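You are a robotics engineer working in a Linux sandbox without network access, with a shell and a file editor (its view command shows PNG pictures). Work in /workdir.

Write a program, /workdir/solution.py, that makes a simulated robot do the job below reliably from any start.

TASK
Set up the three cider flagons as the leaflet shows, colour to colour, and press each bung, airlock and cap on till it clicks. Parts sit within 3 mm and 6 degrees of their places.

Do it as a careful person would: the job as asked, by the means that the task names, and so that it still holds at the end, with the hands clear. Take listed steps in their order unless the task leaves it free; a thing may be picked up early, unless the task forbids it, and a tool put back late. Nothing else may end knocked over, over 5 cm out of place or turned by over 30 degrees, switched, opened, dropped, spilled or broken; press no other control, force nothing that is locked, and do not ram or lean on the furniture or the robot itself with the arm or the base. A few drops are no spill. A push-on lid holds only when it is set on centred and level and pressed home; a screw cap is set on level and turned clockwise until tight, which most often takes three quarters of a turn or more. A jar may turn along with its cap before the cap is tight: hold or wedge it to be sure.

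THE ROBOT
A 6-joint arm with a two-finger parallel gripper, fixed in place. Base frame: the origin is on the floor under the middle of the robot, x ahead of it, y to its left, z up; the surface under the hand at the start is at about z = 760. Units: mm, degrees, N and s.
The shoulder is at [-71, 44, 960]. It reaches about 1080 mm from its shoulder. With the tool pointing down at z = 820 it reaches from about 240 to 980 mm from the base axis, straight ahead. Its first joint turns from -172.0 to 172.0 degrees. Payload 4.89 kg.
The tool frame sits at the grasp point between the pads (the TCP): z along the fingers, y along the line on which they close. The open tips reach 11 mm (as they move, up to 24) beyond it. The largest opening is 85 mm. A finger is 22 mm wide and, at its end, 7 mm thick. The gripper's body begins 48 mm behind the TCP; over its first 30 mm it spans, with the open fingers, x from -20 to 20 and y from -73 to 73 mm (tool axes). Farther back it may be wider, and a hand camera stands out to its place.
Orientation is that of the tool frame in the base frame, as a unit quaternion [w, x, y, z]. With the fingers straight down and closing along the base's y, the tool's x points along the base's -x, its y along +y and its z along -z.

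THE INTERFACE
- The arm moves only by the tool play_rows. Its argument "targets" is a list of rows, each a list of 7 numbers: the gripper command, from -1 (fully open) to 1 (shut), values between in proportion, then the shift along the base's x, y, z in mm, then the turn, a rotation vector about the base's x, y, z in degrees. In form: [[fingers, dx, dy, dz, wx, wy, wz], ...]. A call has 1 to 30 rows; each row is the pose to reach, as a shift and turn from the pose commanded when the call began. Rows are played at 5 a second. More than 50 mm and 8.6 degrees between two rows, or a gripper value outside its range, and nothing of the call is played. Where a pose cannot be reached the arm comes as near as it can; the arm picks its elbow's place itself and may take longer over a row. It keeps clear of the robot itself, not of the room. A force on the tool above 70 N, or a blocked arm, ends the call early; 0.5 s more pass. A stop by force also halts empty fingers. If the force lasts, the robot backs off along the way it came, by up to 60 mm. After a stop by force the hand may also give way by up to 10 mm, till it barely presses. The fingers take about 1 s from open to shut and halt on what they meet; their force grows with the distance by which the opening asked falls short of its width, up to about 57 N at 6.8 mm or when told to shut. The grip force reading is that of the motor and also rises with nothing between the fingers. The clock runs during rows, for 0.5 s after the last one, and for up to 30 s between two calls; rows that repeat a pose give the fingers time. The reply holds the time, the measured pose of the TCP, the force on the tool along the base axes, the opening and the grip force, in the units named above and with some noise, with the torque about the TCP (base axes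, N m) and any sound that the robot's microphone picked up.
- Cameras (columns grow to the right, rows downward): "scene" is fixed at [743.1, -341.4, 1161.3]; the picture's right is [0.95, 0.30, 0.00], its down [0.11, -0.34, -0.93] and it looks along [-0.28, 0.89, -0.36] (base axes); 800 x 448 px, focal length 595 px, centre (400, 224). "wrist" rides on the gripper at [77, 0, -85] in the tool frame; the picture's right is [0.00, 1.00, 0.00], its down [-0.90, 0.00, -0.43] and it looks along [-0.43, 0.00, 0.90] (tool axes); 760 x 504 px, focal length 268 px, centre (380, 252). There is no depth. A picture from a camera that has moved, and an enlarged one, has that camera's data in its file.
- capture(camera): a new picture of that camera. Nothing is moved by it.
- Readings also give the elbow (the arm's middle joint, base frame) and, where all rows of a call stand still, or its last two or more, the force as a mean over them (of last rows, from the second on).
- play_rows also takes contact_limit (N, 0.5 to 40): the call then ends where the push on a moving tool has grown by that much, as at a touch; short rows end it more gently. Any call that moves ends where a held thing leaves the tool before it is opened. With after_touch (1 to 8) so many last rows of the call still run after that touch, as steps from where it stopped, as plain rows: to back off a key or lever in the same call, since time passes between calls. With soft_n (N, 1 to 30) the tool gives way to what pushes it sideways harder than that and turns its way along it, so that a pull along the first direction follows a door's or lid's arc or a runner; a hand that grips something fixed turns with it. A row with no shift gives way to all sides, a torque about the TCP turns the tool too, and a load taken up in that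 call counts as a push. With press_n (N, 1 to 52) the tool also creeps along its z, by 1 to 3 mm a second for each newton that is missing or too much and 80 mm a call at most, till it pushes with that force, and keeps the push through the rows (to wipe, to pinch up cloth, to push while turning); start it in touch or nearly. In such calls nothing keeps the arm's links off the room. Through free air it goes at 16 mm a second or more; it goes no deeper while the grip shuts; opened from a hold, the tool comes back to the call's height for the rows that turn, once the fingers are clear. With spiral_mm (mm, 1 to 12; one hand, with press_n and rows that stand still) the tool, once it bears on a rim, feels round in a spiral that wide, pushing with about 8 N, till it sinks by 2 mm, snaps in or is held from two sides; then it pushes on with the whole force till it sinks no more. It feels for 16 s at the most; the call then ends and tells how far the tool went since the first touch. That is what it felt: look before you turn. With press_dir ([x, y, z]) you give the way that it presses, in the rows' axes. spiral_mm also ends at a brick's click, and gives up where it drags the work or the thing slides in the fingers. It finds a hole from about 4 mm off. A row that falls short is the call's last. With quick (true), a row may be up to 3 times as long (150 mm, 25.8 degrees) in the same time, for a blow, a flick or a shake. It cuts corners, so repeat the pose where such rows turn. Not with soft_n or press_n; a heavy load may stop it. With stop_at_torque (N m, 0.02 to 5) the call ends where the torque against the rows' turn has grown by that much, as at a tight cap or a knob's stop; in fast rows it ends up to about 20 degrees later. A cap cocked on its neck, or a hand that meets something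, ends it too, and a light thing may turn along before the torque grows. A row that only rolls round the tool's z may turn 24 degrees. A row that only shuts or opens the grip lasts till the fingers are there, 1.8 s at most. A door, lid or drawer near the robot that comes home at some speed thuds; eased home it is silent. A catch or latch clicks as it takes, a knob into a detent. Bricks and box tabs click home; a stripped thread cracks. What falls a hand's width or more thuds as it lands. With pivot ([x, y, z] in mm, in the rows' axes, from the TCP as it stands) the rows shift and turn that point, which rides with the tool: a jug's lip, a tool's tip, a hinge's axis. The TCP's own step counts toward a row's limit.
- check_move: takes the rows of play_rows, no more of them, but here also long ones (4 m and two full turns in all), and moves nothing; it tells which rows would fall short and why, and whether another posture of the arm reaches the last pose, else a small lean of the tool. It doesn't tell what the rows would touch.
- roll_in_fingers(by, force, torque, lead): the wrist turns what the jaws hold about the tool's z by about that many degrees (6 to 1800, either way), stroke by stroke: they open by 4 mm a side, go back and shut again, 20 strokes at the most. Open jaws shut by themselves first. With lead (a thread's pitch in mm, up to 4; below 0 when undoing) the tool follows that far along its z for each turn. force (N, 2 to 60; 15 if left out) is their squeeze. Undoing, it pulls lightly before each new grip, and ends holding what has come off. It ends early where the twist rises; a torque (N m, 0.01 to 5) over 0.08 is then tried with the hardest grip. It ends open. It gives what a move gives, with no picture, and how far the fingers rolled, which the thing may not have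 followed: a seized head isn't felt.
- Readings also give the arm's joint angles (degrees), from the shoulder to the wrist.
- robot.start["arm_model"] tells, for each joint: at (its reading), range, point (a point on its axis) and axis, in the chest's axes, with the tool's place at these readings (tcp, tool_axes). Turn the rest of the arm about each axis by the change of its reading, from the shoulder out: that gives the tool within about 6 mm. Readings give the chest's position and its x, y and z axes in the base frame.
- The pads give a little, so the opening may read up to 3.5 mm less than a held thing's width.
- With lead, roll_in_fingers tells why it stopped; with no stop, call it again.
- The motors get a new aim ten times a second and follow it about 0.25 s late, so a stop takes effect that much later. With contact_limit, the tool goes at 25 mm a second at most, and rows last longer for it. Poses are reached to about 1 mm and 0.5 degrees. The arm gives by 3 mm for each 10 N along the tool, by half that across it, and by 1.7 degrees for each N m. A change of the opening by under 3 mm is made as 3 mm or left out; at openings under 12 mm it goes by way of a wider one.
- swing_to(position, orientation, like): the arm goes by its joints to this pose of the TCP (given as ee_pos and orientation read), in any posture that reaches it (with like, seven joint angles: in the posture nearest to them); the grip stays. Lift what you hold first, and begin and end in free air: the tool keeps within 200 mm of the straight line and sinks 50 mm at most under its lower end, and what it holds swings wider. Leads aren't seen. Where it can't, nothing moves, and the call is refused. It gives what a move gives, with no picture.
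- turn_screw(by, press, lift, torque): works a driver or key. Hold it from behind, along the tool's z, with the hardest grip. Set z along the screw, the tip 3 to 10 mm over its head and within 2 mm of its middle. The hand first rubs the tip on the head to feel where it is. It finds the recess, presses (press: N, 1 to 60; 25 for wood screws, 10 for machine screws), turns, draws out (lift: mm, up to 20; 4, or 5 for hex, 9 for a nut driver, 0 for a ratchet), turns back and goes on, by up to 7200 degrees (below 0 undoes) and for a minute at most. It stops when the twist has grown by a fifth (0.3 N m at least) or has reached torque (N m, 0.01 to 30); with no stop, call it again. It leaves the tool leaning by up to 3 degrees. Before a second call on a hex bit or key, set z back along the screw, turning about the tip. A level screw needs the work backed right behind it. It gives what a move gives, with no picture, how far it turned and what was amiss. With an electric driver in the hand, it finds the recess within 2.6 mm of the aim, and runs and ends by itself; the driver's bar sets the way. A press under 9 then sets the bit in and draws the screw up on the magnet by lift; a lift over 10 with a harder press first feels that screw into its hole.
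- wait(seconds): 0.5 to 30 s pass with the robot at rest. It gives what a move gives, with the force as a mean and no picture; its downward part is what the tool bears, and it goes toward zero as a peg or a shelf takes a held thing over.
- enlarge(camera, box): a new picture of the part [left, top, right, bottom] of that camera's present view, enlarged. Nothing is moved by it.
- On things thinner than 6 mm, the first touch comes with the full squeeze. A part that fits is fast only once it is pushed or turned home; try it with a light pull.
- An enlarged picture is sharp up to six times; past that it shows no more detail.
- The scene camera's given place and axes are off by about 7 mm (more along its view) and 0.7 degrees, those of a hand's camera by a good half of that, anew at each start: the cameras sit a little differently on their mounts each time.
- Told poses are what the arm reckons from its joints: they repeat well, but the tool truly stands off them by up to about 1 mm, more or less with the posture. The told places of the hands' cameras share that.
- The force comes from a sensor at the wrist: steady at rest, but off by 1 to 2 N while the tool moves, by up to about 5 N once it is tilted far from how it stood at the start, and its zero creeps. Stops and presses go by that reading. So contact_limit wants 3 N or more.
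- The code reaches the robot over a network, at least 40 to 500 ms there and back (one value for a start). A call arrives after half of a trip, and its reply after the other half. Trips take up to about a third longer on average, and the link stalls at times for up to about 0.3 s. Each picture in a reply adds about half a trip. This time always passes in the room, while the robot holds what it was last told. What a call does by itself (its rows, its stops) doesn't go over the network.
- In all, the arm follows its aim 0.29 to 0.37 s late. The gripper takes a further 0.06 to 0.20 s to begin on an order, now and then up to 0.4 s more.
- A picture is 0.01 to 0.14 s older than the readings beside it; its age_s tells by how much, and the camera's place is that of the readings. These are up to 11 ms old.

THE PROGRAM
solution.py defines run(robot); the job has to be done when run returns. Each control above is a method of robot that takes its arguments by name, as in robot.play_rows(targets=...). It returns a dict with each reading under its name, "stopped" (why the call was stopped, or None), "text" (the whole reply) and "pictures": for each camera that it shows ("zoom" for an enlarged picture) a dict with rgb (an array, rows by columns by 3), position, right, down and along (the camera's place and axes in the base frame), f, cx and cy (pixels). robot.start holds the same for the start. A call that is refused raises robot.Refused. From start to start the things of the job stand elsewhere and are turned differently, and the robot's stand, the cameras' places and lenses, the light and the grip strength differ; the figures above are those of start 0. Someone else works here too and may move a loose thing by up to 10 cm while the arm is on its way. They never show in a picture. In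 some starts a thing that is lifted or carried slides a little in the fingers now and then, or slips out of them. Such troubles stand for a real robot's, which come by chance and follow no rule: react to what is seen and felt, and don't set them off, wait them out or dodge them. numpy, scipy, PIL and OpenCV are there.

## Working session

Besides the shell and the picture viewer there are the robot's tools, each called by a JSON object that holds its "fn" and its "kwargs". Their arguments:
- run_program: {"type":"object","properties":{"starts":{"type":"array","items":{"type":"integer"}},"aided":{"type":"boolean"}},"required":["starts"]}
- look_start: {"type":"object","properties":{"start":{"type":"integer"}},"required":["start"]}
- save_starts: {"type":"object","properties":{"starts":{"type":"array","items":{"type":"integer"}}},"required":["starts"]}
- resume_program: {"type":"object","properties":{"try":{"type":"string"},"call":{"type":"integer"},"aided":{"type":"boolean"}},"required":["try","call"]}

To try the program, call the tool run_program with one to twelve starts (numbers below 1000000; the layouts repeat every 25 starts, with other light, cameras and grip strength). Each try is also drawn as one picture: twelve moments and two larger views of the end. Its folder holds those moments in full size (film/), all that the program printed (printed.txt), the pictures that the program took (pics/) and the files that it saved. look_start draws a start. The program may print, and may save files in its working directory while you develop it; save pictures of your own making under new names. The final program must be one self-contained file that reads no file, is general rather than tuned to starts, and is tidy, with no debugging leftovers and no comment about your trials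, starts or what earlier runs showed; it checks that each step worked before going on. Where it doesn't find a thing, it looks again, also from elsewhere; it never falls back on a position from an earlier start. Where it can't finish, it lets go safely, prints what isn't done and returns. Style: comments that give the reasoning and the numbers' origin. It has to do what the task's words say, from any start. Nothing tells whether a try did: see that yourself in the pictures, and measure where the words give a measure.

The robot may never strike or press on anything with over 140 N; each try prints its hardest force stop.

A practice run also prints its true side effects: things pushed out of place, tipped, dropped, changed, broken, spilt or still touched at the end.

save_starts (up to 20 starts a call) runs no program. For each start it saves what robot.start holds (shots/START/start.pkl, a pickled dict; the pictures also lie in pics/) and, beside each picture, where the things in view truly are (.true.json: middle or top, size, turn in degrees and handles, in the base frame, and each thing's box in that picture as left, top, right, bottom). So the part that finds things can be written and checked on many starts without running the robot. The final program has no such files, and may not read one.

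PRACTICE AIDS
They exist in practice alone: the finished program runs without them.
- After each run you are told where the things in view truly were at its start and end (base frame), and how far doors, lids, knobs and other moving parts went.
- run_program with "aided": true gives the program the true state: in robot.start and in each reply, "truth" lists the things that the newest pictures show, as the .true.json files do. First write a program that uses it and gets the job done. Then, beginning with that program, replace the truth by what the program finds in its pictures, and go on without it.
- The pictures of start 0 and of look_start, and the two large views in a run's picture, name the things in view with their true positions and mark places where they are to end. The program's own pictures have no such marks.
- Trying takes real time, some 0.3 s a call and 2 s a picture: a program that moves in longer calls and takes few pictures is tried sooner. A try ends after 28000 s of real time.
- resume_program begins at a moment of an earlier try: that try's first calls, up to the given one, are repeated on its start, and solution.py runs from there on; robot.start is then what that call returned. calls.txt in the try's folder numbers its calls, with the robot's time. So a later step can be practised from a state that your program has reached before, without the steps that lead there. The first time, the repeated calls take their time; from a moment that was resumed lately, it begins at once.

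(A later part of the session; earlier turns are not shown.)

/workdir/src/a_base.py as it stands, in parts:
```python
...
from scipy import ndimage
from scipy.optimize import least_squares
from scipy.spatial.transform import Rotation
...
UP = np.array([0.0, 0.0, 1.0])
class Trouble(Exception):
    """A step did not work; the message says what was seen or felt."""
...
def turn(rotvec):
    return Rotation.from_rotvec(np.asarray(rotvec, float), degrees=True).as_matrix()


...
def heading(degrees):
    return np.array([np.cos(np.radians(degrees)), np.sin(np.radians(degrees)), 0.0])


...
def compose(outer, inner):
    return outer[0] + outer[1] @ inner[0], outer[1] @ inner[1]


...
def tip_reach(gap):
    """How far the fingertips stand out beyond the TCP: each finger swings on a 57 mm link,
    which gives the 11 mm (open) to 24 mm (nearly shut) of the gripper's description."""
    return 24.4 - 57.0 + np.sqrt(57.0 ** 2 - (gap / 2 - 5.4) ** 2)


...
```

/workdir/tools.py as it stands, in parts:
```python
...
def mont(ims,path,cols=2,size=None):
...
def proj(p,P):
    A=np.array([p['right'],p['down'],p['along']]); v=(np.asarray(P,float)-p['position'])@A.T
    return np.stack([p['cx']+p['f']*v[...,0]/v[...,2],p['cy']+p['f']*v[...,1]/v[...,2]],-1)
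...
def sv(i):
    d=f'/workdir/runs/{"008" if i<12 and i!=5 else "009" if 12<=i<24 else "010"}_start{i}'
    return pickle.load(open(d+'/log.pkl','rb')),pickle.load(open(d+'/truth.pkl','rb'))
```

View /workdir/v/a.png

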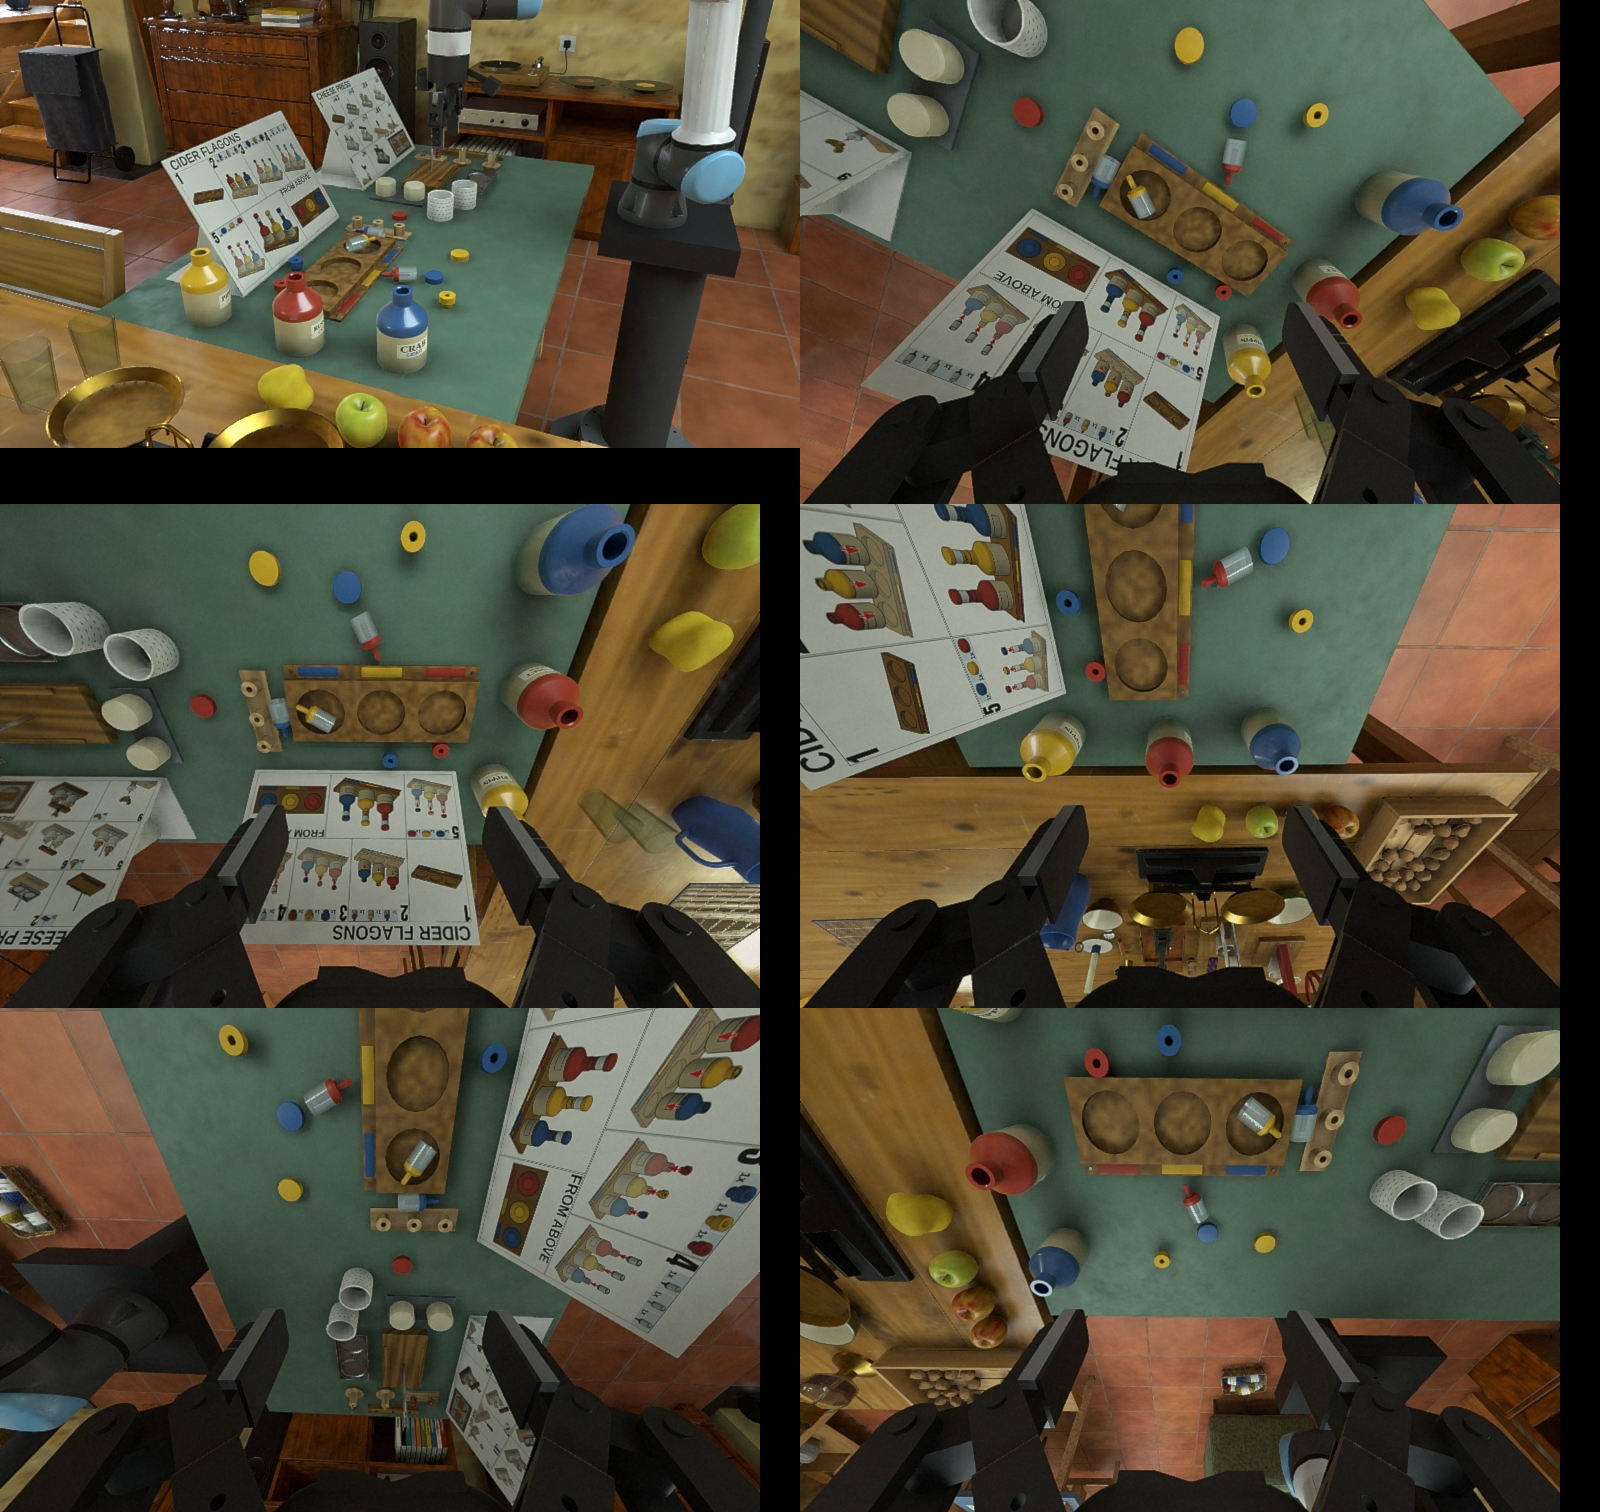

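```bash
cd /workdir; cat > t.py <<'E'
from tools import *
import sys
np.set_printoptions(precision=2,suppress=True,linewidth=200)
ims=[]
for i in range(25):
    log,truth=sv(i)
    vs=[p for p in log if p['tag']=='survey']
    L=[np.log(p['rgb'].astype(np.float32)+4) for p in vs]
    al=np.concatenate([l[:300].reshape(-1,3) for l in L]); m=(al[:,1]-al[:,0]>.08)&(al[:,1]>al[:,2])&(al[:,1]>np.log(44))
    mat=np.median(al[m],0)
    def feat(P,rad=3):
        out=[]
        for p,l in zip(vs,L):
            u,v=proj(p,P).round().astype(int)
            if 5<u<755 and 5<v<295:
                x=l[v-rad:v+rad+1,u-rad:u+rad+1].reshape(-1,3)-mat; out.append(np.c_[x[:,0]-x[:,1],x[:,2]-x[:,1],x.max(1)])
        return np.median(np.concatenate(out),0) if out else np.full(3,np.nan)
    caps=[t for t in truth if t['name']=='dust cap']
    F=np.array([feat(np.add(t['centre'],[0,0,6])) for t in caps])
    r,y,b=F[np.nanargmax(F[:,0])],F[np.nanargmin(F[:,1])],F[np.nanargmax(F[:,1]-F[:,0])]
    st=[t for t in truth if t['name']=='airlock stand'][0]; u=heading=np.array([np.cos(np.radians(st['yaw'])),np.sin(np.radians(st['yaw'])),0]); w=np.array([-u[1],u[0],0])
    o=np.array(st['centre'])-219*u+11*w; o[2]=760
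    lf=[t for t in truth if t['name'].startswith('cider')][0]
    fl=[round((t['yaw']-st['yaw']+180)%360-180) for t in truth if 'stoneware' in t['name']]
    print(i,np.exp(mat).round(),'r',r,'y',y,'b',b,'wood',feat(o+54*u,6),fl)
E
python t.py
```

```text
0 [102. 115.  83.] r [0.93 0.08 0.62] y [ 0.41 -1.14  0.89] b [-0.17  0.53  0.46] wood [ 0.52 -0.43  0.37] [15, -16, 170]
1 [69. 89. 73.] r [ 1.23 -0.08  0.6 ] y [ 0.42 -0.98  0.94] b [-0.18  0.54  0.59] wood [ 0.51 -0.41  0.4 ] [10, 21, -39]
2 [ 93. 119.  95.] r [ 1.09 -0.01  0.61] y [ 0.4  -0.81  0.83] b [-0.23  0.55  0.39] wood [ 0.51 -0.41  0.35] [107, -111, -57]
3 [ 81. 101.  77.] r [ 1.18 -0.05  0.62] y [ 0.42 -1.25  0.82] b [-0.26  0.57  0.42] wood [ 0.51 -0.43  0.38] [41, -85, 44]
4 [ 96. 123. 103.] r [0.83 0.11 0.65] y [ 0.43 -1.1   0.82] b [-0.27  0.57  0.31] wood [ 0.51 -0.4   0.33] [58, 167, 25]
5 [ 98. 116.  87.] r [0.93 0.04 0.6 ] y [ 0.36 -0.51  0.88] b [-0.18  0.49  0.44] wood [ 0.49 -0.44  0.31] [9, -178, -177]
6 [100. 127.  97.] r [1.02 0.04 0.62] y [ 0.41 -1.11  0.84] b [-0.26  0.54  0.45] wood [ 0.51 -0.44  0.32] [139, 125, 137]
7 [ 84. 108.  87.] r [ 1.21 -0.09  0.5 ] y [ 0.39 -0.55  0.88] b [-0.27  0.55  0.28] wood [ 0.51 -0.41  0.31] [-101, -130, -141]
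8 [ 88. 110.  89.] r [ 1.2  -0.09  0.57] y [ 0.38 -0.51  0.9 ] b [-0.21  0.52  0.43] wood [ 0.51 -0.44  0.34] [42, 100, -5]
9 [76. 99. 79.] r [0.88 0.1  0.69] y [ 0.42 -0.9   0.88] b [-0.12  0.5   0.45] wood [ 0.52 -0.42  0.37] [55, -175, 37]
10 [106. 130. 107.] r [ 1.17 -0.07  0.5 ] y [ 0.41 -0.98  0.83] b [-0.27  0.55  0.4 ] wood [ 0.5  -0.41  0.31] [11, -71, 151]
11 [ 84. 100.  80.] r [1.   0.04 0.66] y [ 0.4  -1.08  0.89] b [-0.07  0.42  0.63] wood [ 0.51 -0.42  0.35] [9, 77, -13]
12 [ 83. 107.  91.] r [ 1.17 -0.06  0.61] y [ 0.41 -0.84  0.89] b [-0.24  0.55  0.45] wood [ 0.51 -0.43  0.31] [126, 71, 33]
13 [85. 96. 73.] r [ 1.17 -0.07  0.57] y [ 0.41 -1.02  0.85] b [-0.28  0.55  0.36] wood [ 0.51 -0.46  0.29] [23, -98, 172]
14 [ 84. 112.  98.] r [0.81 0.11 0.67] y [ 0.43 -1.16  0.77] b [-0.15  0.48  0.48] wood [ 0.5  -0.39  0.35] [-1, 92, 3]
15 [69. 86. 68.] r [0.98 0.06 0.63] y [ 0.43 -1.2   0.89] b [-0.21  0.54  0.52] wood [ 0.53 -0.44  0.36] [-69, -28, -116]
16 [65. 80. 62.] r [0.92 0.08 0.74] y [ 0.39 -0.58  0.97] b [-0.19  0.53  0.54] wood [0.15 0.15 0.6 ] [7, -15, -35]
17 [ 86. 111.  91.] r [0.69 0.13 0.73] y [ 0.38 -0.6   0.89] b [-0.23  0.54  0.2 ] wood [ 0.49 -0.39  0.32] [9, -14, -165]
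18 [ 81. 100.  76.] r [ 1.2  -0.08  0.52] y [ 0.4  -0.73  0.89] b [-0.21  0.54  0.44] wood [ 0.51 -0.43  0.34] [13, 138, 142]
19 [79. 97. 76.] r [0.91 0.08 0.65] y [ 0.41 -1.01  0.88] b [-0.19  0.54  0.36] wood [ 0.5  -0.41  0.32] [-155, 117, -67]
20 [ 83. 107.  87.] r [ 1.2  -0.06  0.54] y [ 0.43 -1.04  0.84] b [-0.11  0.49  0.52] wood [ 0.51 -0.43  0.33] [-61, 42, -15]
21 [101. 130. 100.] r [0.95 0.06 0.65] y [ 0.39 -0.67  0.83] b [-0.19  0.52  0.43] wood [ 0.5  -0.4   0.28] [7, 98, -173]
22 [ 85. 105.  83.] r [1.02 0.04 0.59] y [ 0.41 -0.73  0.87] b [-0.16  0.51  0.46] wood [ 0.51 -0.42  0.34] [7, 123, 29]
23 [71. 92. 77.] r [1.   0.03 0.57] y [ 0.39 -0.65  0.86] b [-0.16  0.5   0.44] wood [ 0.49 -0.42  0.21] [-174, 14, -38]
24 [ 97. 113.  89.] r [0.9  0.08 0.68] y [ 0.4  -0.8   0.83] b [-0.21  0.52  0.41] wood [ 0.5  -0.44  0.32] [3, 113, 2]
```

```bash
cd /workdir
sed -i 's/^from scipy.optimize import least_squares$/from scipy.spatial import ConvexHull/' src/a_base.py
cat > src/b_shapes.py <<'E'


# ------------------------------------------------------------------------------------------
# Shapes. Each thing is a few convex pieces with a paint. The same pieces are matched to the
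# pictures and used to keep the hand clear. The sizes were measured in enlarged pictures.
# ------------------------------------------------------------------------------------------

COLOURS = ("red", "yellow", "blue")
KINDS = ("flagon", "bung", "airlock", "cap")           # in the leaflet's order

# Turned parts, as (paint, [(height above the lower end, radius), ...]); "own" is the set's colour.
PROFILES = {
    "flagon": [("stone", [(0, 38), (4, 42), (73, 42)]),
               ("own", [(73, 42), (85, 42), (93, 39), (114, 17)]),
               ("own", [(114, 17), (135, 17)])],
    "bung": [("own", [(0, 8.5), (2, 10), (13, 10)]),
             ("own", [(13, 15.5), (26, 15.5)])],
    "airlock": [("own", [(0, 3), (3, 4.5), (22, 4.5)]),
                ("own", [(22, 10), (27, 16), (34, 16)]),
                ("clear", [(34, 16), (70, 16)])],
    "cap": [("own", [(0, 20), (12, 20), (13, 19)])],
}
LENGTH = {kind: pieces[-1][1][-1][0] for kind, pieces in PROFILES.items()}
RADIUS = {kind: max(r for _, rings in pieces for _, r in rings) for kind, pieces in PROFILES.items()}

# The tray's own axes: x along the wells, y away from the ledge with the colour labels.
TRAY_TOP, WELL_FLOOR, WELL_RADIUS, WELL_PITCH = 20.0, 6.0, 43.0, 107.5


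class Piece:
    def __init__(self, paint, points):
        self.paint = paint
        self.points = np.array(points, float)
        self.hull = ConvexHull(self.points)
        self.faces = np.unique(self.hull.equations.round(4), axis=0)

    def entry(self, origin, rays):
        """At what multiple of each ray it enters the piece; inf for a miss."""
        normals, room = self.faces[:, :3], -self.faces[:, :3] @ origin - self.faces[:, 3]
        rate = rays @ normals.T + 1e-9
        crossing = room / rate
        enter = np.where(rate < 0, crossing, 0.0).max(axis=1)
        leave = np.where(rate > 0, crossing, np.inf).min(axis=1)
        return np.where(enter < leave, enter, np.inf)

    def skin(self, spacing):
        """Points all over the surface, about `spacing` apart, with all corners among them."""
        points = []
        for a, b, c in self.points[self.hull.simplices]:
            n = int(2 * max(np.linalg.norm(e) for e in (b - a, c - b, a - c)) / spacing) + 1
            i, j = np.triu_indices(n + 1)
            points.append(a + np.outer(i, b - a) / n + np.outer(n - j, c - a) / n)
        points = np.vstack(points)
        _, first = np.unique(np.round(points / spacing), axis=0, return_index=True)
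        return np.vstack([self.points[self.hull.vertices], points[first]])


def turned(paint, rings, at=(0.0, 0.0), sides=36):
    rim = np.array([heading(360 * i / sides) for i in range(sides)])
    return Piece(paint, np.vstack([r * rim + [*at, s] for s, r in rings]))


def block(paint, xs, ys, zs):
    return Piece(paint, [(x, y, z) for x in xs for y in ys for z in zs])


SHAPES = {kind: [turned(*piece) for piece in pieces] for kind, pieces in PROFILES.items()}
SHAPES["tray"] = [block("wood", (-164, 164), (-58, 58), (0, TRAY_TOP)),
                  block("wood", (-164, 164), (-84, -58), (0, 6))]
SHAPES["stand"] = [block("wood", (-22, 22), (-80, 80), (0, 5))] + [
    turned("wood", [(5, 13), (30, 13)], at=(0, y), sides=16) for y in (-55, 0, 55)]
# The leaflet is a board that leans back on a strut; its origin is the middle of its foot line.
SHAPES["leaflet"] = [Piece("white", [(x, y, z) for x in (-210, 210)
                                     for y, z in ((0, 0), (3, 0), (153, 265), (156, 265))]),
                     Piece("strut", [(x, y, z) for x in (-210, 210)
                                     for y, z in ((3, 0), (156, 265), (193, 0))])]
SHAPES["label"] = [block("own", (-34, 34), (-8, 8), (0, 0.2))]


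@cache
def hand_shape(gap):
    """The gripper in the tool's axes, after its description and its pictures."""
    half, tip = gap / 2, tip_reach(gap)
    pieces = []
    for side in (-1, 1):
        outlines = [(11, [(half, tip), (half + 7, tip), (half, tip - 7), (half + 7, tip - 7)]),
                    (11, [(half, tip - 6.5), (half + 14.5, tip - 6.5),
                          (half, tip - 37.5), (half + 14.5, tip - 37.5)]),
                    (14, [(half + 2, tip - 30), (half + 16, tip - 30), (half + 31, tip - 43),
                          (half + 31, tip - 56), (half + 1, tip - 50)]),
                    (20, [(half + 1, tip - 38), (half + 14, tip - 38), (half + 31, tip - 50),
                          (70, -73), (70, -95), (8, -95)])]
        pieces += [Piece("hand", [(x, side * y, z) for x in (-width, width) for y, z in outline])
                   for width, outline in outlines]
    return pieces + [block("hand", (-20, 20), (-30, 30), (-80, -48)),           # palm
                     turned("hand", [(-165, 39), (-78, 39)], sides=12),         # body
                     block("hand", (-53, -31), (-14, 14), (-122, -83)),         # cable box
                     block("camera", (30, 97), (-15, 15), (-125, -84))]         # camera on its bracket


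class Thing:
    """A shape at a pose. A part's point is the middle of its lower end, its third axis points
    to its upper end, and a flagon's first axis points through the middle of its label."""

    def __init__(self, kind, colour, pose, pieces=None):
        self.kind, self.colour, self.pose = kind, colour, pose
        self.pieces = pieces or SHAPES[kind]
        corners = np.vstack([piece.points for piece in self.pieces])
        self.local_middle = (corners.min(axis=0) + corners.max(axis=0)) / 2
        self.size = np.linalg.norm(corners - self.local_middle, axis=1).max()

    def __str__(self):
        return f"{self.colour} {self.kind}" if self.colour else self.kind

    @property
    def axis(self):
        return self.pose[1][:, 2]

    @property
    def middle(self):
        return self.world(self.local_middle)

    def at(self, pose):
        other = copy(self)
        other.pose = pose
        return other

    def world(self, local):
        return self.pose[0] + np.asarray(local, float) @ self.pose[1].T

    def local(self, world):
        return (world - self.pose[0]) @ self.pose[1]

    def paint(self, piece):
        return self.colour if piece.paint == "own" else piece.paint
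E
cat > src/c_see.py <<'E'


# ------------------------------------------------------------------------------------------
# Pictures
# ------------------------------------------------------------------------------------------


def ramp(x, low, high):
    return np.clip((x - low) / (high - low), 0.0, 1.0)


def log_colour(rgb):
    """Logarithms turn shading and colour cast into mere offsets; the 4 damps noise in the dark."""
    return np.log(np.asarray(rgb, np.float32) + 4.0)


def greenish(logs):
    red, green, blue = np.moveaxis(logs, -1, 0)
    return (green - red > 0.08) & (green > blue) & (green > np.log(44.0))


# How surely a pixel has each paint, from a = log(red/green), b = log(blue/green) and the log of
# its brightness, all counted from the green mat's. Each ramp lies between what the paint shows
# under glare and what the nearest other paint shows. Typical (a, b, brightness): red (1.1, 0, 0.6),
# yellow (0.4, -0.9, 0.9), blue (-0.2, 0.5, 0.4), wood (0.5, -0.4, 0.3), white (0.2, 0.2, 0.7).
PAINTS = {
    "red": lambda a, b, v: np.minimum(ramp(a, 0.4, 0.7), ramp(a + b, 0.4, 0.7)),
    "yellow": lambda a, b, v: np.minimum(ramp(0.7 * v - a - b, 0.3, 0.6), ramp(a, 0.1, 0.3))
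    * ramp(-b, 0.15, 0.35),
    "blue": lambda a, b, v: np.minimum(ramp(b - a, 0.2, 0.5), ramp(b, 0.15, 0.35)),
    "wood": lambda a, b, v: np.minimum(ramp(a - b, 0.2, 0.55), ramp(a + b, 0.65, 0.45)),
    "white": lambda a, b, v: ramp(v, 0.05, 0.35) * ramp(np.hypot(a - 0.2, b - 0.17), 0.24, 0.12),
    "mat": lambda a, b, v: ramp(np.hypot(a, b), 0.22, 0.1) * ramp(v, 0.5, 0.35) * ramp(v, -1.3, -0.9),
}


class Camera:
    """What all pictures of one camera share: the mat's colour, and how far the camera truly
    sits off its told place (a shift and a turn in its own axes)."""

    def __init__(self):
        self.mount = np.zeros(6)
        self.mat = None

    def learn_mat(self, pictures):
        logs = np.vstack([log_colour(rgb)[::3, ::3].reshape(-1, 3) for rgb in pictures])
        logs = logs[greenish(logs)]
        if len(logs) < 300:
            raise Trouble("the green work mat is not in view")
        self.mat = np.median(logs, axis=0)


class View:
    def __init__(self, picture, camera, hand=None):
        self.camera, self.hand = camera, hand
        self.rgb = np.asarray(picture["rgb"], np.uint8)
        self.told = (np.array(picture["position"], float),
                     np.column_stack([picture["right"], picture["down"], picture["along"]]))
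        self.f, self.centre = picture["f"], np.array([picture["cx"], picture["cy"]], float)
        self.size = np.array(self.rgb.shape[1::-1])
        self.maps = {}

    @property
    def pose(self):
        return compose(self.told, (self.camera.mount[:3], turn(self.camera.mount[3:])))

    def project(self, points):
        origin, axes = self.pose
        seen = (np.asarray(points) - origin) @ axes
        depth = seen[..., 2]
        return self.centre + self.f * seen[..., :2] / np.maximum(depth, 1.0)[..., None], depth

    def rays(self, pixels):
        """Directions through pixels, scaled to a depth of 1."""
        flat = (np.asarray(pixels, float) - self.centre) / self.f
        return np.concatenate([flat, np.ones_like(flat[..., :1])], axis=-1) @ self.pose[1].T

    def on_level(self, pixels, z):
        origin, rays = self.pose[0], self.rays(pixels)
        return origin + rays * ((z - origin[2]) / rays[..., 2:])

    def map(self, name):
        """One paint's share in each pixel, or "clear": where the hand does not hide the room."""
        if name not in self.maps:
            if name == "clear":
                self.maps[name] = self._clear_of_hand()
            else:
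                logs = log_colour(cv2.GaussianBlur(self.rgb, (0, 0), 0.6)) - self.camera.mat
                red, green, blue = np.moveaxis(logs, -1, 0)
                share = PAINTS[name](red - green, blue - green, logs.max(axis=-1))
                self.maps[name] = share.astype(np.float32)
        return self.maps[name]

    def _clear_of_hand(self):
        step = 4
        pixels = step * (np.moveaxis(np.indices(self.size // step).T, 2, 2) + 0.5)
        hidden = np.zeros(pixels.shape[:2], bool)
        if self.hand:
            origin = self.hand.local(self.pose[0])
            rays = self.rays(pixels.reshape(-1, 2)) @ self.hand.pose[1]
            for piece in self.hand.pieces:
                if piece.paint == "hand":
                    hidden |= np.isfinite(piece.entry(origin, rays)).reshape(hidden.shape)
        # A rim of 0.6 degrees allows for the camera's mount.
        hidden = ndimage.binary_dilation(hidden, iterations=int(self.f * 0.01 / step) + 1)
        return cv2.resize(np.float32(~hidden), self.size, interpolation=cv2.INTER_NEAREST)

    def sample(self, image, pixels):
        """The image (or the map of that name) between its pixels; 0 outside it."""
        image = self.map(image) if isinstance(image, str) else image
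        grid = np.float32(pixels - 0.5).reshape(-1, 2)
        width = 1000
        padded = np.resize(grid, (len(grid) // width + 1, width, 2))
        values = cv2.remap(image, padded, None, cv2.INTER_LINEAR)
        return values.reshape(-1, *image.shape[2:])[:len(grid)].reshape(pixels.shape[:-1] + image.shape[2:])

    def hidden(self, points, things):
        """Which points lie behind one of the things, by more than a millimetre."""
        origin = self.pose[0]
        lengths = np.linalg.norm(points - origin, axis=1)
        return self.first_hit((points - origin) / lengths[:, None], things) < lengths - 1.0

    def first_hit(self, directions, things, paint=None):
        """How far along each unit direction the first piece (of that paint) is met."""
        origin, distance = self.pose[0], np.full(len(directions), np.inf)
        for thing in things:
            near = np.linalg.norm(np.cross(directions, thing.middle - origin), axis=1) < thing.size
            for piece in thing.pieces if near.any() else ():
                if piece.paint != "clear" and paint in (None, thing.paint(piece)):
                    met = piece.entry(thing.local(origin), directions[near] @ thing.pose[1])
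                    distance[near] = np.minimum(distance[near], met)
        return distance


def outline(view, thing, others=(), count=48):
    """Where the thing's paints should end in a view, one entry to a paint and piece:
    (paint, points in the room, their pixels, outward normals, mm to a pixel)."""
    found = []
    for piece in thing.pieces:
        paint, corners = thing.paint(piece), thing.world(piece.points)
        pixels, depth = view.project(corners)
        if paint not in PAINTS or depth.min() < 20:
            continue
        order = cv2.convexHull(np.float32(pixels), returnPoints=False)[:, 0]
        order = np.append(order, order[0])
        sides = np.diff(pixels[order], axis=0)
        lengths = np.linalg.norm(sides, axis=1)
        run = np.append(0.0, np.cumsum(lengths))
        number = int(np.clip(run[-1] / 2, 8, count))
        marks = (np.arange(number) + 0.5) * run[-1] / number
        side = np.searchsorted(run, marks) - 1
        share = ((marks - run[side]) / lengths[side])[:, None]
        points = (1 - share) * corners[order[side]] + share * corners[order[side + 1]]
        normals = sides[side, ::-1] * [1, -1] / lengths[side, None]
        pixels, depth = view.project(points)
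        scale = depth / view.f
        # No edge shows where something stands in front, or where the same paint goes on behind.
        beside = view.rays(pixels + normals * np.maximum(1.5, 0.8 / scale)[:, None])
        beside /= np.linalg.norm(beside, axis=1, keepdims=True)
        company = [thing, *others]
        keep = (view.sample("clear", pixels) > 0.99) & np.isinf(view.first_hit(beside, company, paint))
        keep &= view.first_hit(beside, company) > np.linalg.norm(points - view.pose[0], axis=1) - 6.0
        if keep.any():
            found.append((paint, points[keep], pixels[keep], normals[keep], scale[keep]))
    return found


def find_edges(view, paint, pixels, normals, reach):
    """How many pixels along each normal the paint ends, within `reach` pixels, and where such
    an end was found at all."""
    step = max(0.8, reach / 10)
    half = int(np.ceil(reach / step))
    offsets = step * np.arange(-half - 3, half + 4)
    line = pixels[:, None] + offsets[:, None] * normals[:, None]
    share, clear = view.sample(paint, line), view.sample("clear", line)
    windows = np.lib.stride_tricks.sliding_window_view
    drop = windows(share, 7, axis=1) @ np.array([1, 1, 1, 0, -1, -1, -1]) / 3
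    drop *= windows(clear, 7, axis=1).min(axis=2) > 0.99
    best = np.argmax(drop - 0.2 * np.abs(offsets[3:-3]) / reach, axis=1)
    rows = np.arange(len(best))
    # The blur mixes the two colours evenly about the true edge, which places it between pixels.
    colours = view.sample(view.rgb, line).astype(float)[rows[:, None], best[:, None] + np.arange(7)]
    inner, outer = colours[:, :1], colours[:, -1:]
    mix = np.sum((colours - outer) * (inner - outer), axis=2) / (np.sum((inner - outer) ** 2, axis=2) + 1)
    offset = offsets[best] + step * (np.clip(mix, 0, 1).sum(axis=1) - 0.5)
    return offset, drop[rows, best] > 0.45


# How freely a thing may move in a fit: the spread of its shifts (mm) and turns (degrees).
STANDING = np.array([30.0, 30.0, 0.0, 0.0, 0.0, 10.0])
LOOSE = np.array([30.0, 30.0, 8.0, 15.0, 15.0, 15.0])


def fit(bodies, views, others=(), reaches=(8, 5, 3, 2, 1.5), calibrate=False, axes=np.eye(3)):
    """Moves things till their outlines lie on the edges in the views, which are sought within
    each of the `reaches` (mm) in turn. A body is (things that move as one, their freedom along
    `axes`). With `calibrate` the camera's mount and the table's level are found as well.
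    Returns for each body the share of its outline that was matched, and the outline's length."""
    camera, size = views[0].camera, 6 * len(bodies) + 7
    everything = [thing for things, _ in bodies for thing in things] + list(others)
    shared = np.array([4.0, 4.0, 4.0, 0.6, 0.6, 0.6, 20.0]) * calibrate
    spread = np.concatenate([freedom for _, freedom in bodies] + [shared])
    moved = np.zeros(size)
    moved[-7:-1] = camera.mount / shared[:6] if calibrate else 0.0
    for reach in reaches:
        rows, errors, sigmas, weights = [np.zeros((0, size))], [[]], [[]], [[]]
        matched, total = np.zeros(len(bodies)), np.zeros(len(bodies))
        for view in views:
            origin, eye = view.pose
            for index, (things, _) in enumerate(bodies):
                for thing in things:
                    rest = [other for other in everything if other is not thing]
                    for paint, points, pixels, normals, scale in outline(view, thing, rest):
                        offset, ok = find_edges(view, paint, pixels, normals,
                                                max(reach / scale.mean(), 1.5))
                        sigma = np.maximum(0.35 * scale, 0.25)
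                        matched[index] += np.sum(ok & (np.abs(offset) * scale < 3 * sigma))
                        total[index] += len(ok)
                        # The way in which each point has to move to shift its edge by 1 mm.
                        slope = -np.sum(normals * (pixels - view.centre), axis=1) / view.f
                        way = np.column_stack([normals, slope]) @ eye.T
                        row = np.zeros((len(ok), size))
                        row[:, 6 * index:6 * index + 6] = np.hstack(
                            [way @ axes, np.radians(np.cross(points - things[0].middle, way)) @ axes])
                        row[:, -7:] = np.hstack(
                            [-way @ eye, -np.radians(np.cross(points - origin, way)) @ eye, way[:, 2:]])
                        rows.append(row[ok])
                        errors.append((offset * scale)[ok])
                        sigmas.append(sigma[ok])
                        # Neighbouring edge points err alike: eight of them count as one.
                        weights.append(np.full(ok.sum(), 1 / 8))
        rows, errors = np.vstack(rows) * spread, np.concatenate(errors)
        sigmas, weights = np.concatenate(sigmas), np.concatenate(weights)
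        step = np.zeros(size)
        for width in (reach, reach / 2, reach / 4, reach / 8):       # ever stricter with outliers
            misfit = (errors - rows @ step) / np.maximum(width, 1.5 * sigmas)
            weighted = rows.T * (weights / sigmas ** 2 / (1 + misfit ** 2) ** 2)
            step = np.linalg.solve(weighted @ rows + np.eye(size), weighted @ errors - moved)
        moved += step
        step *= spread
        camera.mount += step[-7:-1]
        for index, (things, _) in enumerate(bodies):
            shift, spin = step[6 * index:6 * index + 6].reshape(2, 3) @ axes.T
            pivot, spin = things[0].middle, turn(spin)
            for thing in things:
                thing.pose = (pivot + spin @ (thing.pose[0] - pivot) + shift + UP * step[-1],
                              spin @ thing.pose[1])
    return matched / np.maximum(total, 1), total
E
sed -i '1i from copy import copy\nfrom functools import cache\n' src/a_base.py
cat > dev.py <<'E'
import glob,time,pickle,sys
for f in sorted(glob.glob('/workdir/src/[a-h]_*.py')): exec(compile(open(f).read(),f,'exec'))
from tools import mont,sv,load
np.set_printoptions(precision=2,suppress=True,linewidth=220)
def mkview(p,cam):
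    return View(p,cam,Thing('hand',None,(p['tcp'],p['R']),hand_shape(round(min(p['gap'],85)))) if p['cam']!='scene' else None)
def survey(i):
    log,truth=sv(i); cam=Camera(); ps=[p for p in log if p['cam']=='wrist']
    cam.learn_mat([p['rgb'] for p in ps]); return [mkview(p,cam) for p in ps],truth,log
def draw(view,things,zoom=1,others=None):
    im=cv2.resize(view.rgb,None,fx=zoom,fy=zoom,interpolation=cv2.INTER_CUBIC)
    for t in things:
        for paint,P,uv,n,s in outline(view,t,[o for o in (others or things) if o is not t]):
            for u in uv: cv2.circle(im,(int(u[0]*zoom*16-8),int(u[1]*zoom*16-8)),16,(255,255,255) if paint!='white' else (255,0,255),-1,cv2.LINE_AA,4)
    return im
def paints(view):
    o=np.zeros(view.rgb.shape,np.float32)
    for k,c in dict(mat=(0,70,0),wood=(110,70,30),white=(170,170,170),red=(255,0,0),yellow=(255,255,0),blue=(0,80,255)).items():
        m=view.map(k)[...,None]; o=o*(1-m)+m*c
    return np.uint8(o*(.4+.6*view.map('clear')[...,None])+40*(1-view.map('clear')[...,None]))
E
cat > t.py <<'E'
from dev import *
ims=[]
for i,k in ((5,1),(17,2),(23,4),(14,1)):
    vs,truth,log=survey(i); ims+=[vs[k].rgb,paints(vs[k])]
mont(ims,'v/a.png',2)
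E
python t.py
```

```text
(no output)
```

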